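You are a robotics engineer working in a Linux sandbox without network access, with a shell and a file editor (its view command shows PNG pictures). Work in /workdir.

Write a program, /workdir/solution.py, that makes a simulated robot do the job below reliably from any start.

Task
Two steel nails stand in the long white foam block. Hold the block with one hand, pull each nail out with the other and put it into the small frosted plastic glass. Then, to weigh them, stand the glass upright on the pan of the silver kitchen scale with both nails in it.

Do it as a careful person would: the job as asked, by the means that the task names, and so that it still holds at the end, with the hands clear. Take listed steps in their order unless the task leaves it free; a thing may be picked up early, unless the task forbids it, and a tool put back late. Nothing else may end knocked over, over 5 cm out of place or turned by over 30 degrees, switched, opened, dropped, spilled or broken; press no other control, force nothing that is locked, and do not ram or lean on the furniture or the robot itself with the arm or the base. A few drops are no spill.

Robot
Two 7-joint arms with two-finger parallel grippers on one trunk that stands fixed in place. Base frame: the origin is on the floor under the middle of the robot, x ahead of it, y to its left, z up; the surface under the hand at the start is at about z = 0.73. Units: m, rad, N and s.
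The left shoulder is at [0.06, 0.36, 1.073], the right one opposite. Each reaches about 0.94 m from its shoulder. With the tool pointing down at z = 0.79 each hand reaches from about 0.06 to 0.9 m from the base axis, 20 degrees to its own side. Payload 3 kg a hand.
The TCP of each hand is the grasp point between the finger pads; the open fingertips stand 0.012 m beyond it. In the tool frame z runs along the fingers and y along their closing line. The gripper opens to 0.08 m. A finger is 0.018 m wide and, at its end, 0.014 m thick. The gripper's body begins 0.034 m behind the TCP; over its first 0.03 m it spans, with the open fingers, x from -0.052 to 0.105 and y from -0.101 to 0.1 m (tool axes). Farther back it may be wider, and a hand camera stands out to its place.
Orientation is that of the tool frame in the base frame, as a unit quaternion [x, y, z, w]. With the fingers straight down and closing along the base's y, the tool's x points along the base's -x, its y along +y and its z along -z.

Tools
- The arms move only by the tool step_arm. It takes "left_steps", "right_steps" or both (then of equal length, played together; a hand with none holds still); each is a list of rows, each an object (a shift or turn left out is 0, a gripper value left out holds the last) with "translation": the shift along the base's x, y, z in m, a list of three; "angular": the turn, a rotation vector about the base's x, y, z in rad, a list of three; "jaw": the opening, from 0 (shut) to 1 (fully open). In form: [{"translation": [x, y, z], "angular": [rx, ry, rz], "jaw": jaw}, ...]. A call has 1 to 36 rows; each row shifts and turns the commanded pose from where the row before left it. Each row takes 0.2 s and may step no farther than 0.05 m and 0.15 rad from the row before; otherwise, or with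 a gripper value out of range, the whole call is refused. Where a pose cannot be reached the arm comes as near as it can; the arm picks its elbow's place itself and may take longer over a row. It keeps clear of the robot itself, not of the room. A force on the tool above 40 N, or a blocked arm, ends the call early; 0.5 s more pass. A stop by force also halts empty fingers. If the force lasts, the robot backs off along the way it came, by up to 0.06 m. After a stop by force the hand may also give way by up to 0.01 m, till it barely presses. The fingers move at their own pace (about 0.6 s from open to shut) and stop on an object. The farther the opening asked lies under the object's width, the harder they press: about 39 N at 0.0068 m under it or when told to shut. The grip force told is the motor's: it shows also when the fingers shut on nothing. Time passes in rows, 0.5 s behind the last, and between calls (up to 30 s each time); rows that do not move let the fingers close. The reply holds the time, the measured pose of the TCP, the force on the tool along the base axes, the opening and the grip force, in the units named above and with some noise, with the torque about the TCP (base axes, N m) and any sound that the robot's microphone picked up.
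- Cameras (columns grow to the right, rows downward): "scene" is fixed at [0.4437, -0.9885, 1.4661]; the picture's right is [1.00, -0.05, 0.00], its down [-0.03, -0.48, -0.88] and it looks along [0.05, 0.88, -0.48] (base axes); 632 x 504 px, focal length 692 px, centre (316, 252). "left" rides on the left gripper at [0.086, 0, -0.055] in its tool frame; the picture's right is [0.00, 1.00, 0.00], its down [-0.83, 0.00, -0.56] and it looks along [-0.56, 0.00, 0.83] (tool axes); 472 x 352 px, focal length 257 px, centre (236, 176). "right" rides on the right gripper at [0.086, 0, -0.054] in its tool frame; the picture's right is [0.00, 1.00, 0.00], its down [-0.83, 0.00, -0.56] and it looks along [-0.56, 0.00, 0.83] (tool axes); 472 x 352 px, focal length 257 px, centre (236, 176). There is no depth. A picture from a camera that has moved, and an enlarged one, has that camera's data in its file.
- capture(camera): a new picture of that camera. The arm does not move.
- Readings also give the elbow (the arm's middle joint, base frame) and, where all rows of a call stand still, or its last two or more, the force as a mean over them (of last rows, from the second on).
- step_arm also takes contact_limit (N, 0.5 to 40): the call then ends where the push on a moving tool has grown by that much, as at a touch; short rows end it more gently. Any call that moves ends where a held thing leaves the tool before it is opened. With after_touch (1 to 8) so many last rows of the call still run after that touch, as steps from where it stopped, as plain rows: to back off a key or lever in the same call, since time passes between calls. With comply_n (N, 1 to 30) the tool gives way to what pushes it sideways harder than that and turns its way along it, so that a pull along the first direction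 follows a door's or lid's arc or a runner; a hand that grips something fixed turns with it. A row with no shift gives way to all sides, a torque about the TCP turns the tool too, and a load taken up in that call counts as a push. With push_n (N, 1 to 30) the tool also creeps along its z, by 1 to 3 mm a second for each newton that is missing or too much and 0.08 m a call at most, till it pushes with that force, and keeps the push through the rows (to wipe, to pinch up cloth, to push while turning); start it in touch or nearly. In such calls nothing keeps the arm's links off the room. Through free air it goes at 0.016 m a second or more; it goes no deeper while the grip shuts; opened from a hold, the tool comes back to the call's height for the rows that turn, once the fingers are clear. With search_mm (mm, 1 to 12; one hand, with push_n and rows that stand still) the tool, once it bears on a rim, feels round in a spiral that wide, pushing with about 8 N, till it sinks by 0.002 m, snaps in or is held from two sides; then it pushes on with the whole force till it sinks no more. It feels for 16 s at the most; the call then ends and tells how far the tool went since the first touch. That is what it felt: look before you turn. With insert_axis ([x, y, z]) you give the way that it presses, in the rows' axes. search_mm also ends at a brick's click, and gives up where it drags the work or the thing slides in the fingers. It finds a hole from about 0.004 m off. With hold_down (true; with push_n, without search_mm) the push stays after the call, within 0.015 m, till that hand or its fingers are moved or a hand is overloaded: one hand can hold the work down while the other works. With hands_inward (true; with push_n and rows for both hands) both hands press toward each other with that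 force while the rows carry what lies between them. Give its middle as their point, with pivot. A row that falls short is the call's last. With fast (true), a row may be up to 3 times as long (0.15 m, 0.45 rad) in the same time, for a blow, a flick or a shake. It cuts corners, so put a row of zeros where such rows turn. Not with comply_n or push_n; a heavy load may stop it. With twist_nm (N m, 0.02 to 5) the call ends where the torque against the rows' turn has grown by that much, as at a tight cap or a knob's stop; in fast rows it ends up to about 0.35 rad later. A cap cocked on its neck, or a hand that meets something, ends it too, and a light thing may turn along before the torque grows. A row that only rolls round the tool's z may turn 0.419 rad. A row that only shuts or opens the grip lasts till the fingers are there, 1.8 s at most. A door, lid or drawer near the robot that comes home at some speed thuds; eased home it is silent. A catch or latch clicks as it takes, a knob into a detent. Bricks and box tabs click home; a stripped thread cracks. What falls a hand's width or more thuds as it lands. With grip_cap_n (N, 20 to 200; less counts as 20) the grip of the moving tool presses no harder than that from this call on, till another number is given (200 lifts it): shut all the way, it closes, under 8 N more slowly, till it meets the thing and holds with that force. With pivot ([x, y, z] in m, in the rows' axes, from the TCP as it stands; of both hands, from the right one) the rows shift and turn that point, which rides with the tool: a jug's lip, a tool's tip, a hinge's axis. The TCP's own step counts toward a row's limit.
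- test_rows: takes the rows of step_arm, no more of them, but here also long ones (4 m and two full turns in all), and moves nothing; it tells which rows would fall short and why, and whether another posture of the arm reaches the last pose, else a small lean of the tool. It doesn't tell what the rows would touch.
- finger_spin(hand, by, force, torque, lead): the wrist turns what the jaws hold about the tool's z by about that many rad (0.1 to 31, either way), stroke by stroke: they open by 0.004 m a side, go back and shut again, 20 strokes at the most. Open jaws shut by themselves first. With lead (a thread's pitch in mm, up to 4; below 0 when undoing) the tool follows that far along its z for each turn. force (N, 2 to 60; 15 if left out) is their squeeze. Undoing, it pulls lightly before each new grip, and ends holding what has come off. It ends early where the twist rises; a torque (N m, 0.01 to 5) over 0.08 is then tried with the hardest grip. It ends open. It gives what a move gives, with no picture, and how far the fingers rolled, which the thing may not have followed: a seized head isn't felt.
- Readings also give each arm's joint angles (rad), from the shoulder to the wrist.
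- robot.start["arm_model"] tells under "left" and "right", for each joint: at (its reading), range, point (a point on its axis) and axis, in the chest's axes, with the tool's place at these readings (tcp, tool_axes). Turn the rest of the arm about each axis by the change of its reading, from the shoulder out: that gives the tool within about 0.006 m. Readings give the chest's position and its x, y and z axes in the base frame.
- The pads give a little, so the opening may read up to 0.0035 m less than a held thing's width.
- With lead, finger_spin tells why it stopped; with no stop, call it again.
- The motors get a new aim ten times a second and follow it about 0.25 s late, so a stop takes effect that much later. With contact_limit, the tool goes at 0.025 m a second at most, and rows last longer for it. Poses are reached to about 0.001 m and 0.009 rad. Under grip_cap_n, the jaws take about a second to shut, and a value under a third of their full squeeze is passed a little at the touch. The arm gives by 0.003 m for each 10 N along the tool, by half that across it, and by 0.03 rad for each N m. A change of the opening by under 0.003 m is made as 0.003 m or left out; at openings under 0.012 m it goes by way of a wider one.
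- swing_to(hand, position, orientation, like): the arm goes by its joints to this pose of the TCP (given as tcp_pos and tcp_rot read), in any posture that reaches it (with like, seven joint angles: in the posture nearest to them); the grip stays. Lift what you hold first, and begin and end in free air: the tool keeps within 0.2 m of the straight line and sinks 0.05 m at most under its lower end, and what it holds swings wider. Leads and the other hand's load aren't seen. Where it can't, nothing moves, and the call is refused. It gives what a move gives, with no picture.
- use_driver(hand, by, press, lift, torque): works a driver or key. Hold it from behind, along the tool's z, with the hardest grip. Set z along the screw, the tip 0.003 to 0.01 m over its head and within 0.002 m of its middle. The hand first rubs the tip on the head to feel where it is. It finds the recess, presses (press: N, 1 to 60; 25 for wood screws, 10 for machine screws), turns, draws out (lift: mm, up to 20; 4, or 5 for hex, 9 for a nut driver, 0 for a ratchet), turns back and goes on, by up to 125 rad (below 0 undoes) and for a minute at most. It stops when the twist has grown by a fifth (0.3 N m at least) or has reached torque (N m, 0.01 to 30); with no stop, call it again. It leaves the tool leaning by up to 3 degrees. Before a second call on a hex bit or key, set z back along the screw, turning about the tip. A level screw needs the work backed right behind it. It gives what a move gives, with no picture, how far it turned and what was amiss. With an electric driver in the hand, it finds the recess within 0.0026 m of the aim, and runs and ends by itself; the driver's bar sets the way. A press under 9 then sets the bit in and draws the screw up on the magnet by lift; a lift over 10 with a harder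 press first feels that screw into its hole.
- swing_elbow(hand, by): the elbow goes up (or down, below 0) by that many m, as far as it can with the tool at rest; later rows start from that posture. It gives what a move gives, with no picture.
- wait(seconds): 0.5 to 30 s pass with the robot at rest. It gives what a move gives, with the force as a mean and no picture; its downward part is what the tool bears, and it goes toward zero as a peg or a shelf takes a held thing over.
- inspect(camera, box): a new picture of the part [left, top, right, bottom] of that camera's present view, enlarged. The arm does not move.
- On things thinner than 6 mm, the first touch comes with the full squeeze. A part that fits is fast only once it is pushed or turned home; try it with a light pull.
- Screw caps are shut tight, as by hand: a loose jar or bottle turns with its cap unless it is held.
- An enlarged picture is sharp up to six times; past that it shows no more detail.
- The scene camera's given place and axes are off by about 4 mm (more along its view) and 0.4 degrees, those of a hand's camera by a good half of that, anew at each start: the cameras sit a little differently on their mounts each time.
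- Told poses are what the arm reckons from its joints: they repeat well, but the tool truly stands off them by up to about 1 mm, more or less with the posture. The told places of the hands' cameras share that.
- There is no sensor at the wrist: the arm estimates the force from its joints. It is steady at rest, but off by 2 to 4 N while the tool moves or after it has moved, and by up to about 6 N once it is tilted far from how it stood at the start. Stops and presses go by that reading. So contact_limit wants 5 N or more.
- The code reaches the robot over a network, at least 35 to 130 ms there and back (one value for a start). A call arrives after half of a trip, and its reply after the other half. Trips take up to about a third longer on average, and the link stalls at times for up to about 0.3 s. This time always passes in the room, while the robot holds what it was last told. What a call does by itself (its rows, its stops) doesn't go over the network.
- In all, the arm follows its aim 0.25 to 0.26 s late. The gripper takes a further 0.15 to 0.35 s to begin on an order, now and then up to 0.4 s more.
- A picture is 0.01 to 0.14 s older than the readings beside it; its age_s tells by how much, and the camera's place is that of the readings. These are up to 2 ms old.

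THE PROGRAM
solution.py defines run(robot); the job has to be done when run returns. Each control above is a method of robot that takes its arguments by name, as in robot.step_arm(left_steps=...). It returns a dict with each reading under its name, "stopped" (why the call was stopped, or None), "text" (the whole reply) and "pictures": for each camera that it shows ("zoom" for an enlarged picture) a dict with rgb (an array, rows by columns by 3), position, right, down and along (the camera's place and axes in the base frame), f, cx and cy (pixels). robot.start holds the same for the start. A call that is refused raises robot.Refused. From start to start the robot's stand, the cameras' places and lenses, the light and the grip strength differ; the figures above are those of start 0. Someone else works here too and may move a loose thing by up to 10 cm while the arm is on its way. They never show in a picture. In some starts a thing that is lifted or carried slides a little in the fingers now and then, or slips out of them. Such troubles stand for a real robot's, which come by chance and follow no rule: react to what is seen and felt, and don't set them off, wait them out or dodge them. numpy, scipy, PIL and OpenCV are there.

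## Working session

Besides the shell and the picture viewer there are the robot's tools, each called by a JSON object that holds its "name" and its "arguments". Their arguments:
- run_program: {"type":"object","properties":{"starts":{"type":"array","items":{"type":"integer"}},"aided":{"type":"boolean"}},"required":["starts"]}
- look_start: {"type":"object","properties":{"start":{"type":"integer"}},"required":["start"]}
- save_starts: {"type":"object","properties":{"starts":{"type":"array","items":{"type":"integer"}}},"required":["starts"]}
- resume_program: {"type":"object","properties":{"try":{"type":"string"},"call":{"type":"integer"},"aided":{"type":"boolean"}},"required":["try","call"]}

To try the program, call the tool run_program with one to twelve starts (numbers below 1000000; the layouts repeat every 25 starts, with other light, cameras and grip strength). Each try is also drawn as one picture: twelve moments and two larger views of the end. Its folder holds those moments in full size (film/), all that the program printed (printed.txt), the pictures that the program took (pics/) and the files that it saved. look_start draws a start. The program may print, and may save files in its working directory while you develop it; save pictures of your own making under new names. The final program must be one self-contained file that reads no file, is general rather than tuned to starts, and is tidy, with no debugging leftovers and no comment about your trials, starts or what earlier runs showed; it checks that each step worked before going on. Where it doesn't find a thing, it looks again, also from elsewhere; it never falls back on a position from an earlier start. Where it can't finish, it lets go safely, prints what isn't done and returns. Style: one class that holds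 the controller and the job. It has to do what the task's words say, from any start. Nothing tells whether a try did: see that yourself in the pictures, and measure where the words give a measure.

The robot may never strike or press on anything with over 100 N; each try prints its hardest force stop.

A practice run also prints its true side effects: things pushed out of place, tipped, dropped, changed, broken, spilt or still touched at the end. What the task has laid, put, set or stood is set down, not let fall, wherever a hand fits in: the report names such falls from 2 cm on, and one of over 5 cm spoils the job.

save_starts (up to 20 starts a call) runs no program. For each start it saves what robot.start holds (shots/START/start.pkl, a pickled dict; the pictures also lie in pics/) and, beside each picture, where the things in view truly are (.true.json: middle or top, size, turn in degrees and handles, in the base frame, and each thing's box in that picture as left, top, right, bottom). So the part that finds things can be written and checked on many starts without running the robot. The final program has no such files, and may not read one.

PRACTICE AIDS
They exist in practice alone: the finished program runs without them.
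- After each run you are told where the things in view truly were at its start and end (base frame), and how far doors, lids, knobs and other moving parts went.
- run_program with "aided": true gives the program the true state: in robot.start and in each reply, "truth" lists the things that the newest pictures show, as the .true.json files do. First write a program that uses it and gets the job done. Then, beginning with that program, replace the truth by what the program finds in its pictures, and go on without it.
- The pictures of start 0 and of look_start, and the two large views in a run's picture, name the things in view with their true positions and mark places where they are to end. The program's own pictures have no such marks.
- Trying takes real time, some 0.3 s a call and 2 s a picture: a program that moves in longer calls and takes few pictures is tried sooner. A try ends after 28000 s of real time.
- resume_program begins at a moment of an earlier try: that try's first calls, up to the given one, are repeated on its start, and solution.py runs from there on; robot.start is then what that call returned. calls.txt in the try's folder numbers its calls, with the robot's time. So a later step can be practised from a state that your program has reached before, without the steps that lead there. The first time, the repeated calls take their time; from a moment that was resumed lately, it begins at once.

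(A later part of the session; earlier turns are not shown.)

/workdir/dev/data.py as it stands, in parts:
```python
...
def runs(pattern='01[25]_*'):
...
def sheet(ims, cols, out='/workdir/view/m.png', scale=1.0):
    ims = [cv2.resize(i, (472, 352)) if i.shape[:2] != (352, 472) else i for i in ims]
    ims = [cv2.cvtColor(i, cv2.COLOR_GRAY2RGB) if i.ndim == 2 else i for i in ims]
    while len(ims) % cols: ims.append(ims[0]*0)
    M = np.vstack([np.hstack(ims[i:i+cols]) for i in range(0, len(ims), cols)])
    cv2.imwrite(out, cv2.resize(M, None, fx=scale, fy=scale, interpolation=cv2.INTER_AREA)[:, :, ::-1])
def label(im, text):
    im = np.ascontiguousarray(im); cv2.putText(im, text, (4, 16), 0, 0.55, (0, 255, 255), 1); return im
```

```bash
cd /workdir; for d in runs/020_*; do echo $d; grep -E "^TRUTH|^f |^z |Error|loosen_nail>jaw" $d/log.txt | cut -c1-230; done; cat > dev/t12.py <<'EOF'
import sys; sys.path.insert(0,'/workdir/dev')
from data import *
ims=[]
for t in ('nail','glass'):
  seen={}
  for r in runs('020_*'):
    if r['tag']==t:
        seen[r['run']]=seen.get(r['run'],0)+1
        if seen[r['run']]==2: ims.append(label(r['pic']['rgb'].copy(),r['run']+t))
sheet(ims,4,scale=0.9)
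EOF
python3 dev/t12.py
```

```text
runs/020_start0
f 0.6
TRUTH nail [('frosted', [0.749, -0.05, 0.763], 0, 90.0), ('steel n', [0.735, -0.055, 0.769], 19, 147.0), ('steel n', [0.795, 0.005, 0.732], 89, -162.0)]
z 0.813 k 10
TRUTH glass [('frosted', [0.606, -0.021, 0.756], 85, 89.0), ('steel n', [0.621, -0.02, 0.734], 90, 83.0), ('steel n', [0.795, 0.005, 0.732], 89, -162.0)]
runs/020_start1
f 0.3
TRUTH nail [('frosted', [0.75, -0.1, 0.763], 0, 90.0), ('steel n', [0.782, -0.015, 0.732], 89, -59.0), ('steel n', [0.736, -0.104, 0.768], 21, 164.0)]
z 0.89 k 9
TRUTH glass [('frosted', [0.615, -0.097, 0.756], 85, 108.0), ('steel n', [0.734, -0.067, 0.732], 89, 86.0), ('steel n', [0.782, -0.015, 0.732], 89, -59.0)]
runs/020_start2
f 0.6
TRUTH nail [('frosted', [0.749, 0.0, 0.763], 0, 90.0), ('steel n', [0.735, -0.006, 0.769], 19, 172.0), ('steel n', [0.825, 0.077, 0.732], 89, -103.0)]
z 0.813 k 8
TRUTH glass [('frosted', [0.58, 0.035, 0.763], 0, 89.0), ('steel n', [0.566, 0.03, 0.769], 18, 142.0), ('steel n', [0.825, 0.077, 0.732], 89, -103.0)]
runs/020_start3
f 0.6
TRUTH nail [('frosted', [0.749, -0.05, 0.763], 0, 90.0), ('steel n', [0.735, -0.051, 0.768], 20, 168.0), ('steel n', [0.813, 0.0, 0.732], 89, 33.0)]
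z 0.813 k 10
TRUTH glass [('frosted', [0.61, -0.012, 0.756], 85, 90.0), ('steel n', [0.635, -0.013, 0.734], 90, -93.0)]
runs/020_start4
f 0.6
TRUTH nail [('frosted', [0.75, -0.1, 0.763], 0, 90.0), ('steel n', [0.805, -0.049, 0.732], 89, -144.0), ('steel n', [0.737, -0.102, 0.768], 22, 163.0)]
z 0.813 k 0
TRUTH glass [('frosted', [0.731, -0.093, 0.763], 0, 90.0), ('steel n', [0.751, -0.09, 0.77], 8, 158.0), ('steel n', [0.805, -0.049, 0.732], 89, -144.0)]
runs/020_start5
49.1 l pull_nail>loosen_nail>jaw [0.626 0.151 0.799] 0/38 w 0.0398/0.0025 g 4.5/37.2 F [1.9, 0.3, 1.1] stopped in row 4 (left hand): the held thing left the tool; the commanded p 
f 0.6
TRUTH nail [('frosted', [0.75, 0.0, 0.763], 0, 90.0), ('steel n', [0.737, -0.005, 0.768], 21, 173.0), ('steel n', [0.733, 0.111, 0.732], 89, 82.0)]
z 0.813 k 10
TRUTH glass [('frosted', [0.537, 0.044, 0.781], 0, 89.0), ('steel n', [0.527, 0.035, 0.786], 21, 171.0), ('steel n', [0.733, 0.111, 0.732], 89, 82.0)]
runs/020_start6
33.0 l pull_nail>loosen_nail>jaw [0.626 0.101 0.801] 0/38 w 0.0403/0.0025 g 3.9/30.5 F [1.4, -1.4, 3.3]  
36.9 l pull_nail>loosen_nail>jaw [0.626 0.101 0.801] 0/38 w 0.0391/0.0025 g 5.2/29.9 F [1.1, -1.6, 2.8]  
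f 0.0
TRUTH nail [('frosted', [0.749, -0.05, 0.763], 0, 90.0), ('steel n', [0.735, -0.055, 0.769], 19, 158.0), ('steel n', [0.768, 0.022, 0.732], 89, 163.0)]
z 0.89 k 0
TRUTH glass [('frosted', [0.73, -0.044, 0.763], 0, 90.0), ('steel n', [0.736, -0.053, 0.767], 26, 178.0), ('steel n', [0.768, 0.022, 0.732], 89, 163.0)]
runs/020_start7
f 0.0
TRUTH nail [('frosted', [0.749, -0.1, 0.763], 0, 90.0), ('steel n', [0.796, 0.056, 0.833], 0, -175.0), ('steel n', [0.737, -0.105, 0.768], 22, 171.0)]
z 0.89 k 5
TRUTH glass [('frosted', [0.645, -0.074, 0.763], 0, 101.0), ('steel n', [0.648, -0.074, 0.764], 36, -90.0), ('steel n', [0.796, 0.056, 0.833], 0, -175.0)]
```

View /workdir/view/m.png

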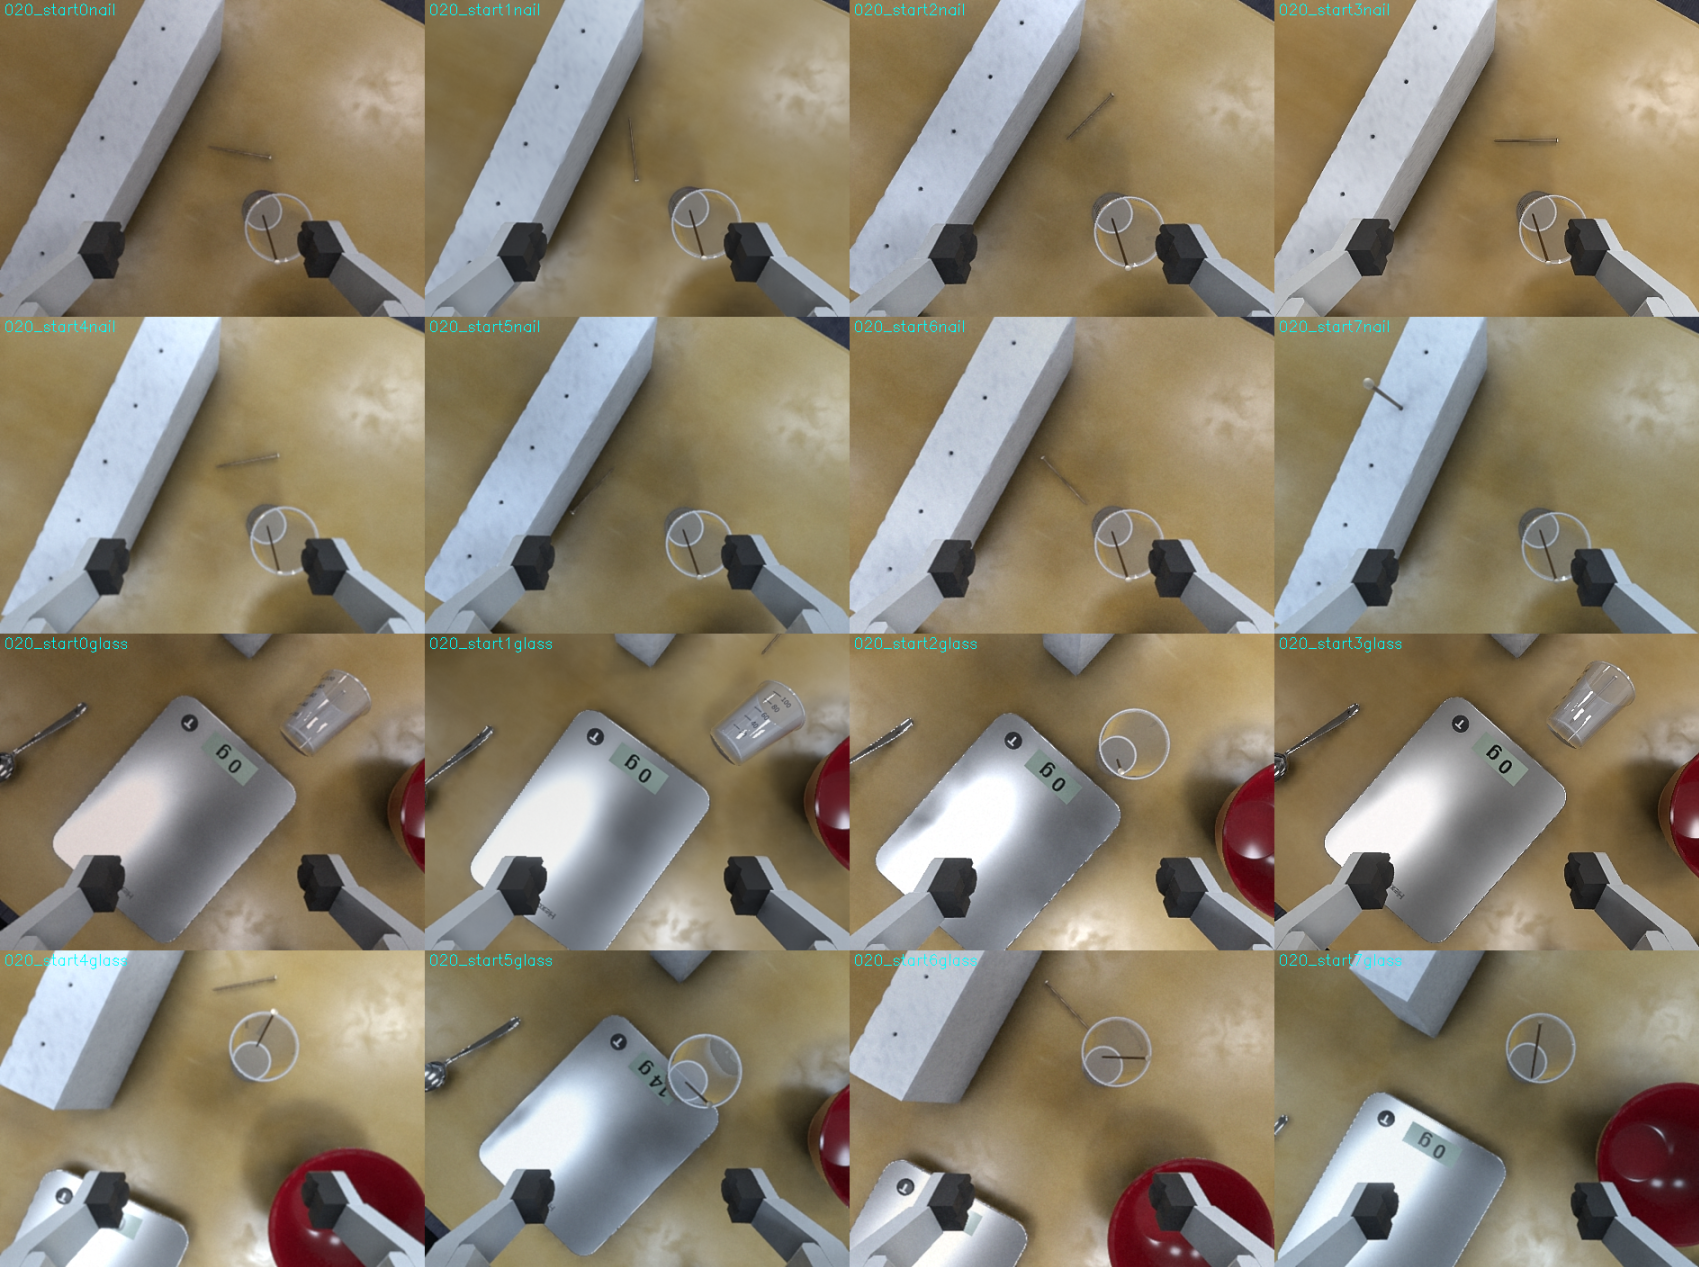

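```bash
cd /workdir; ls; cat build.sh; wc -l src/*; cat src/head.py
```

```text
build.sh
dev
pics
runs
shots
solution.py
src
start0
summ.py
view
cd /workdir
if [ "$1" = final ]; then cat src/head.py src/job.py > solution.py; else cat src/head.py src/job.py src/tail.py $1 > solution.py; fi
python3 -c "import ast;ast.parse(open('solution.py').read())" && python3 -m pyflakes solution.py 2>/dev/null; wc -l solution.py
  353 src/head.py
  483 src/job.py
   51 src/tail.py
   19 src/x1.py
   26 src/x2.py
  932 total
"""Pull two nails out of a foam block, put them into the glass and stand the glass on the kitchen scale.

A pose is [x, y, z, yaw, lean]: the place of the TCP in m, then in degrees the heading of the hand and how
far its fingers lean from straight down towards that heading. A view is a picture of a hand camera, split
into layers that can be sampled at points of the room.
"""
import cv2
import numpy as np
from scipy.optimize import minimize
from scipy.spatial.transform import Rotation

# The robot.
SIDE = {'left': 1, 'right': -1}
OTHER = {'left': 'right', 'right': 'left'}
SHOULDER = {'left': np.array([0.06, 0.36]), 'right': np.array([0.06, -0.36])}
CAMERA_PLACE = np.array([0.086, 0.0, -0.055])
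CAMERA_AIM = np.array([-0.562, 0.0, 0.827])
OPEN = 0.08

# The work.
TABLE = 0.73
BENCH = ((0.22, 1.05), (-0.65, 0.65))
BLOCK = (0.272, 0.050, 0.093)
BLOCK_TOP = TABLE + BLOCK[2]
NAILS, NAIL_LENGTH, NAIL_SHOWING = 2, 0.073, 0.048
GLASS_RADIUS, GLASS_FOOT, GLASS_HEIGHT, GLASS_FLOOR = 0.028, 0.019, 0.066, 0.0035
SCALE = (0.220, 0.170, 0.018)
PAN_TOP = TABLE + SCALE[2]
PAN_OFFSET, DISPLAY_OFFSET = 0.018, 0.085
UP = np.array([0.0, 0.0, 1.0])


# ---------------------------------------------------------------------------------------------- geometry

def heading(degrees):
    angle = np.radians(degrees)
    return np.stack([np.cos(angle), np.sin(angle), np.zeros_like(angle)], -1)


def bearing(start, end):
    return np.degrees(np.arctan2(end[1] - start[1], end[0] - start[0]))


def wrap(degrees, period=360):
    return (degrees + period / 2) % period - period / 2


def apart(one, other):
    """The distance on the table."""
    return np.linalg.norm(np.asarray(one)[..., :2] - np.asarray(other)[..., :2], axis=-1)


def at_height(points, z):
    xy = np.asarray(points, float)[..., :2]
    return np.concatenate([xy, np.full(xy.shape[:-1] + (1,), z)], -1)


def grid(xs, ys, step):
    return np.stack(np.meshgrid(np.arange(xs[0], xs[1] + 1e-9, step), np.arange(ys[0], ys[1] + 1e-9, step),
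                                indexing='ij'), -1)


def around(point, reach):
    return (point[0] - reach, point[0] + reach), (point[1] - reach, point[1] + reach)


def laid_on(slab, offsets):
    """The places that lie so far along and across from the middle of a slab [x, y, yaw]."""
    return slab[:2] + np.asarray(offsets) @ heading(slab[2] + np.array([0, 90]))[:, :2]


def pose_at(point, z, yaw, lean):
    return np.array([point[0], point[1], z, yaw, lean], float)


def shifted(pose, shift):
    return pose + np.append(shift, (0, 0))


def tool_axes(pose):
    return Rotation.from_euler('ZY', (pose[3], -pose[4]), degrees=True).as_matrix() * (-1, 1, -1)


def viewpoint(target, z, yaw, lean, distance):
    """The pose at which the hand camera looks straight at the target from that far."""
    pose = pose_at(target, z, yaw, lean)
    return shifted(pose, -tool_axes(pose) @ (CAMERA_PLACE + distance * CAMERA_AIM))


def read_axes(readings, hand):
    return Rotation.from_quat(readings[hand + '_tcp_rot']).as_matrix()


def balls_along(capsules):
    """Rows [x, y, z, radius] that fill capsules (one end, other end, radius)."""
    return np.vstack([np.linspace((*a, r), (*b, r), int(3 * np.linalg.norm(np.subtract(b, a)) / r) + 2)
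                      for a, b, r in capsules])


def hand_shape(tcp, axes, opening):
    """Balls that cover the fingers, and balls that cover the rest of a hand."""
    half = opening / 2
    fingers = balls_along([((0, s * (half + 0.007), 0.004), (0, s * (half + 0.007), -0.004), 0.0135) for s in (-1, 1)]
                          + [((0, s * (half + 0.013), -0.011), (0, s * (half + 0.03), -0.036), 0.016) for s in (-1, 1)])
    body = balls_along([((0, -0.07, -0.07), (0, 0.07, -0.07), 0.05), ((-0.035, 0, -0.06), (0.09, 0, -0.07), 0.035),
                        ((0, 0, -0.11), (0, 0, -0.25), 0.07)])
    return [np.column_stack([tcp + part[:, :3] @ axes.T, part[:, 3]]) for part in (fingers, body)]


def arm_shape(readings, hand):
    """Balls that cover the fingers, the rest of the hand and the forearm as they stand."""
    tcp, axes = np.array(readings[hand + '_tcp_pos']), read_axes(readings, hand)
    forearm = balls_along([(tcp - 0.21 * axes[:, 2], readings[hand + '_elbow'], 0.11)])
    return hand_shape(tcp, axes, readings[hand + '_gripper_width']) + [forearm]


# ------------------------------------------------------------------------------------------------ vision

def project(view, points):
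    local = (np.asarray(points, float) - view['position']) @ view['axes']
    return local[..., :2] / np.maximum(local[..., 2:], 1e-3) * view['f'] + view['centre']


def sample(view, layer, points):
    """The layer's values at these points of the room; nan where they are not seen."""
    pixels = np.clip(project(view, points), -9, 9999).astype(np.float32)
    count = pixels.size // 2
    rows = np.resize(pixels, (count // 1024 + 1, 1024, 2))
    values = cv2.remap(view[layer], rows, None, cv2.INTER_LINEAR, borderValue=np.nan)
    return values.ravel()[:count].reshape(pixels.shape[:-1])


def pixel_size(view, points):
    middle = np.reshape(points, (-1, 3)).mean(0)
    return max((middle - view['position']) @ view['axes'][:, 2], 0.03) / view['f']


def mount_error(view, readings, hand):
    """How far off its told place the camera seems, judged by the seams between the fingers and their dark pads."""
    tcp, axes = np.array(readings[hand + '_tcp_pos']), read_axes(readings, hand)
    half = readings[hand + '_gripper_width'] / 2
    cell = grid((0.002, 0.017), (-0.004, 0.019), 0.0002)
    errors = []
    for side in (-1, 1):
        face = np.stack([np.full(cell.shape[:2], 0.009), side * (half + cell[..., 0]), cell[..., 1]], -1)
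        patch = sample(view, 'grey', tcp + face @ axes.T)
        seam = patch[10:] - patch[:-10]
        row = seam[:, :35].mean(1).argmax()
        level = seam[row, :35].mean()
        if not np.isfinite(seam).all() or level < 0.2:
            return np.zeros(3)
        end = np.cumsum(seam[row] - level / 2).argmax()
        errors.append((0, side * (cell[row + 5, 0, 0] - 0.0095), cell[0, end, 1] - 0.0098))
    error, ray = axes @ np.mean(errors, 0), tcp - view['position']
    return error - ray * (error @ ray) / (ray @ ray)


def hidden_by(view, balls, width, height):
    pixels = grid((2, height - 1), (2, width - 1), 4)[..., ::-1]
    rays = at_height((pixels - view['centre']) / view['f'], 1) @ view['axes'].T
    rays /= np.linalg.norm(rays, axis=-1, keepdims=True)
    middles = balls[:, :3] - view['position']
    hidden = ((middles ** 2).sum(1) - np.maximum(rays @ middles.T, 0) ** 2 < balls[:, 3] ** 2).any(-1)
    return cv2.resize(hidden.astype(np.uint8), (width, height), interpolation=cv2.INTER_NEAREST) > 0


def make_view(picture, readings, hand):
    rgb = cv2.GaussianBlur(np.asarray(picture['rgb'], np.float32), (0, 0), 0.7)
    red, green, blue = np.moveaxis(rgb, 2, 0)
    grey = rgb.mean(2)
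    view = {'position': np.array(picture['position']), 'f': picture['f'],
            'axes': np.column_stack([picture['right'], picture['down'], picture['along']]),
            'centre': np.array([picture['cx'], picture['cy']]), 'grey': np.log(grey + 20)}
    view['position'] -= mount_error(view, readings, hand)
    robot = np.vstack(arm_shape(readings, hand)[:1] + arm_shape(readings, OTHER[hand]))
    hidden = hidden_by(view, robot, *grey.shape[::-1])

    warm = (red - blue) / (red + blue + 10)
    vivid = np.ptp(rgb, axis=2) / (rgb.max(2) + rgb.min(2) + 10)
    wood = (warm > 0.12) & (green > 0.65 * red) & ~hidden
    wood_warm, wood_grey = (np.median(warm[wood]), np.median(grey[wood])) if wood.sum() > 500 else (0.25, 120)
    neutral = np.minimum(wood_warm - 0.15 - warm, 0.2 - vivid) / 0.07
    layers = {'neutral': np.clip(neutral, -1, 1),
              'white': np.clip(np.minimum(neutral, (grey / wood_grey - 0.6) / 0.15), -1, 1),
              'wood': (neutral < 0) & (warm > 0.03) & (green > 0.62 * red) & (green < red),
              'coloured': (green < 0.55 * red) | (warm < -0.2) | (grey < 0.4 * wood_grey),
              'green': (green - (red + blue) / 2) / (grey + 10),
              'blue': np.log(blue + 20), 'grey': view['grey']}
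    view.update({name: np.where(hidden, np.nan, layer).astype(np.float32) for name, layer in layers.items()})
    return view


def footprint(view, layer, places, heights):
    """+1 where a thing of that colour could stand between these heights, -1 where none can, 0 where unseen."""
    values = np.array([sample(view, layer, at_height(places, z)) for z in heights])
    lowest = np.nan_to_num(values, nan=1).min(0)
    return np.where(np.isnan(values).any(0), np.minimum(lowest, 0), lowest)


def rough_slabs(view, layer, size, heights, count=4):
    """The likeliest places [x, y, yaw] of a rectangle of that size and colour."""
    step = 0.005
    places = grid(*BENCH, step)
    plan = footprint(view, layer, places, heights).astype(np.float32)
    cell = grid(*around((0, 0), step * np.ceil((np.hypot(*size[:2]) / 2 + 0.02) / step)), step)
    best, best_yaw = np.full(plan.shape, -9.0), np.zeros(plan.shape)
    for yaw in range(-90, 90, 4):
        depth = np.minimum(size[0] / 2 - abs(cell @ heading(yaw)[:2]), size[1] / 2 - abs(cell @ heading(yaw + 90)[:2]))
        inside, outside = (depth > 0) & (depth < 0.025), (depth < 0) & (depth > -0.015)
        kernel = (inside / inside.sum() - outside / outside.sum()).astype(np.float32)
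        score = cv2.filter2D(plan, -1, kernel, borderType=cv2.BORDER_CONSTANT)
        best_yaw[score > best] = yaw
        best = np.maximum(best, score)
    for _ in range(count):
        peak = np.unravel_index(best.argmax(), best.shape)
        best[apart(places, places[peak]) < 0.1] = -9
        yield np.append(places[peak], best_yaw[peak])


def fit_slab(view, layer, size, heights, guess):
    """The slab near the guess, the contrast of its two sides and two ends, and the share of it in that colour."""
    spread = np.linspace(-0.42, 0.42, 24)[:, None]
    normals = np.array([(0, -1), (0, 1), (-1, 0), (1, 0)])[:, None]
    rim = (normals / 2 + spread * normals[..., ::-1]) * size[:2]
    units = np.array([0.004, 0.004, 2.0])

    def contrast(slab, depths):
        steps = np.reshape(depths, (-1, 1, 1, 1)) * normals
        inner, outer = (footprint(view, layer, laid_on(slab, rim + s * steps), heights) for s in (-1, 1))
        return (inner - outer).mean((0, 2)) / 2

    change = minimize(lambda c: -contrast(guess + c * units, (0.001, 0.003, 0.005)).mean(), np.zeros(3),
                      method='Nelder-Mead', options={'initial_simplex': np.eye(4, 3, -1), 'xatol': 0.02}).x
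    slab = guess + change * units
    inside = footprint(view, layer, laid_on(slab, grid(*around((0, 0), 0.38), 0.04) * size[:2]), heights)
    return slab, contrast(slab, 0.008), (inside > 0).sum() / max((inside != 0).sum(), 1)


def find_block(view):
    """The foam block as [x, y, yaw], its yaw pointing away from the robot."""
    shape = 'white', BLOCK, (TABLE, BLOCK_TOP)
    for guess in rough_slabs(view, *shape):
        block, edges, filled = fit_slab(view, *shape, guess)
        if edges[:2].min() > 0.45 and edges[2:].max() > 0.5 and filled > 0.93:
            return np.append(block[:2], wrap(block[2], 180))
    return None


def find_pan(view):
    """The middle of the scale's pan. The green display tells the scale from other grey things."""
    shape = 'neutral', SCALE, (PAN_TOP - 0.006, PAN_TOP)
    display = grid((-0.009, 0.009), (-0.025, 0.025), 0.002) + (DISPLAY_OFFSET, 0)
    for guess in rough_slabs(view, *shape):
        scale, edges, filled = fit_slab(view, *shape, guess)
        ends = [np.nan_to_num(sample(view, 'green', at_height(laid_on(scale, s * display), PAN_TOP))).mean()
                for s in (-1, 1)]
        if np.sort(edges)[1] > 0.4 and filled > 0.8 and max(ends) > 0.025 and np.ptp(ends) > 0.02:
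            return laid_on(scale, (PAN_OFFSET * np.sign(ends[0] - ends[1]), 0))
    return None


def ridge(view, points, normals, width):
    """How much brighter each point is than its neighbours to the one side and to the other."""
    middle = sample(view, 'blue', points)
    return np.array([middle - sample(view, 'blue', points + s * width * normals) for s in (-1, 1)])


def fit_rim(view, guess, z):
    """The bright ring near the guess: its brightness, its middle and whether enough of it shows to be a rim."""
    spokes = heading(np.arange(0, 360, 7.5))
    middles = at_height(grid(*around(guess, 0.003), 0.0005).reshape(-1, 1, 2), z)
    radii = GLASS_RADIUS * np.array([0.97, 1.0, 1.03]).reshape(-1, 1, 1, 1)
    light = ridge(view, middles + radii * spokes, spokes, max(0.0025, 2.2 * pixel_size(view, middles)))
    brightness = np.nan_to_num(np.clip(light.mean(0), -0.1, 0.3)).mean(-1)
    size, place = np.unravel_index(brightness.argmax(), brightness.shape)
    ring, middle = light[:, size, place].min(0), middles[place, 0]
    seen = np.isfinite(ring)
    inside = np.nan_to_num(sample(view, 'coloured', middle + 0.7 * GLASS_RADIUS * spokes)).mean()
    whole = seen.mean() > 0.45 and (ring[seen] > 0.02).mean() > 0.5 and inside < 0.4
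    return brightness[size, place] / max(seen.mean(), 0.7), middle[:2], whole


def find_glass(view, floor=TABLE, region=BENCH):
    """The middle of the glass, if it stands upright at that height."""
    step = 0.0015
    places = grid(*region, step)
    plan = sample(view, 'blue', at_height(places, floor + GLASS_HEIGHT))
    bright = cv2.morphologyEx(np.nan_to_num(plan), cv2.MORPH_TOPHAT,
                              cv2.getStructuringElement(cv2.MORPH_ELLIPSE, (5, 5)))
    bright = np.minimum(bright, 0.12) * cv2.erode(np.isfinite(plan).astype(np.uint8), np.ones((5, 5)))
    off = abs(np.linalg.norm(grid(*around((0, 0), 0.036), step), axis=-1) - GLASS_RADIUS)
    on, beside = off < 0.0013, (off > 0.003) & (off < 0.007)
    kernel = (on / on.sum() - beside / beside.sum()).astype(np.float32)
    score = cv2.filter2D(bright.astype(np.float32), -1, kernel, borderType=cv2.BORDER_CONSTANT)
    best, glass = 0.1, None
    for _ in range(10):
        peak = places[np.unravel_index(score.argmax(), score.shape)]
        score[apart(places, peak) < 0.008] = -1
        brightness, middle, whole = fit_rim(view, peak, floor + GLASS_HEIGHT)
        if whole and brightness > best:
            best, glass = brightness, middle
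    return glass


def darkness(view, points, directions, full=0.25):
    """From 0 to 1, how plainly each point lies on a thin dark line that runs in its direction."""
    across = np.cross(directions, points - view['position'])
    across /= np.linalg.norm(across, axis=-1, keepdims=True) + 1e-9
    dark = -ridge(view, points, across, max(0.0028, 2.5 * pixel_size(view, points))).max(0)
    return np.nan_to_num(np.clip(dark / full, 0, 1))


def find_standing_nails(view, places):
    """Those of the places on the block's top from which a dark shaft rises, the plainest first."""
    feet = at_height(places, BLOCK_TOP).reshape(-1, 3)
    slope = max(apart(feet.mean(0), view['position']) / (view['position'][2] - BLOCK_TOP), 0.1)

    def dark(heights):
        return darkness(view, feet[:, None] + heights[:, None] * UP, UP).mean(1)

    shaft = dark(np.linspace(0.001, NAIL_SHOWING - 0.008, 24))
    foot = dark(np.linspace(0.0005, 0.004, 4) / slope) - dark(-np.linspace(0.001, 0.005, 4) / slope)
    score = np.where((shaft > 0.3) & (foot > 0.3), shaft + foot / 2, 0)
    nails = []
    while score.max() > 0 and len(nails) < NAILS:
        distance = apart(feet, feet[score.argmax()])
        nails.append(feet[(distance < 0.003) & (score > score.max() - 0.08), :2].mean(0))
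        score[distance < 0.02] = 0
    return nails


def glass_nail_scores(view, glass, floor):
    tips = grid(*around(glass, GLASS_FOOT), 0.002).reshape(-1, 2)
    tips = at_height(tips[apart(tips, glass) < GLASS_FOOT - 0.002], floor + GLASS_FLOOR)
    heads = at_height(glass, floor + GLASS_HEIGHT) + (GLASS_RADIUS - 0.003) * heading(np.arange(0, 360, 3.0))
    lines = (heads[None] - tips[:, None]).reshape(-1, 1, 3)
    points = np.repeat(tips, len(heads), 0)[:, None] + np.linspace(0.12, 0.88, 20)[:, None] * lines
    seen_at = project(view, points) * pixel_size(view, points)
    length = apart(seen_at[:, 0], seen_at[:, -1])
    dark = darkness(view, points, lines, 0.12) * (length[:, None] > 0.012)
    scores = []
    for _ in range(3):
        shown = dark.mean(1)
        best = (shown + 5 * length * (shown > 0.6)).argmax()
        scores.append(shown[best])
        start, run = seen_at[best, 0], seen_at[best, -1] - seen_at[best, 0]
        share = np.clip((seen_at - start) @ run / (run @ run + 1e-9), 0, 1.3)
        dark[apart(seen_at, start + share[..., None] * run) < 0.004] = 0
    return scores


def count_nails(view, glass, floor):
    return sum(score > 0.6 for score in glass_nail_scores(view, glass, floor)[:NAILS])
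```

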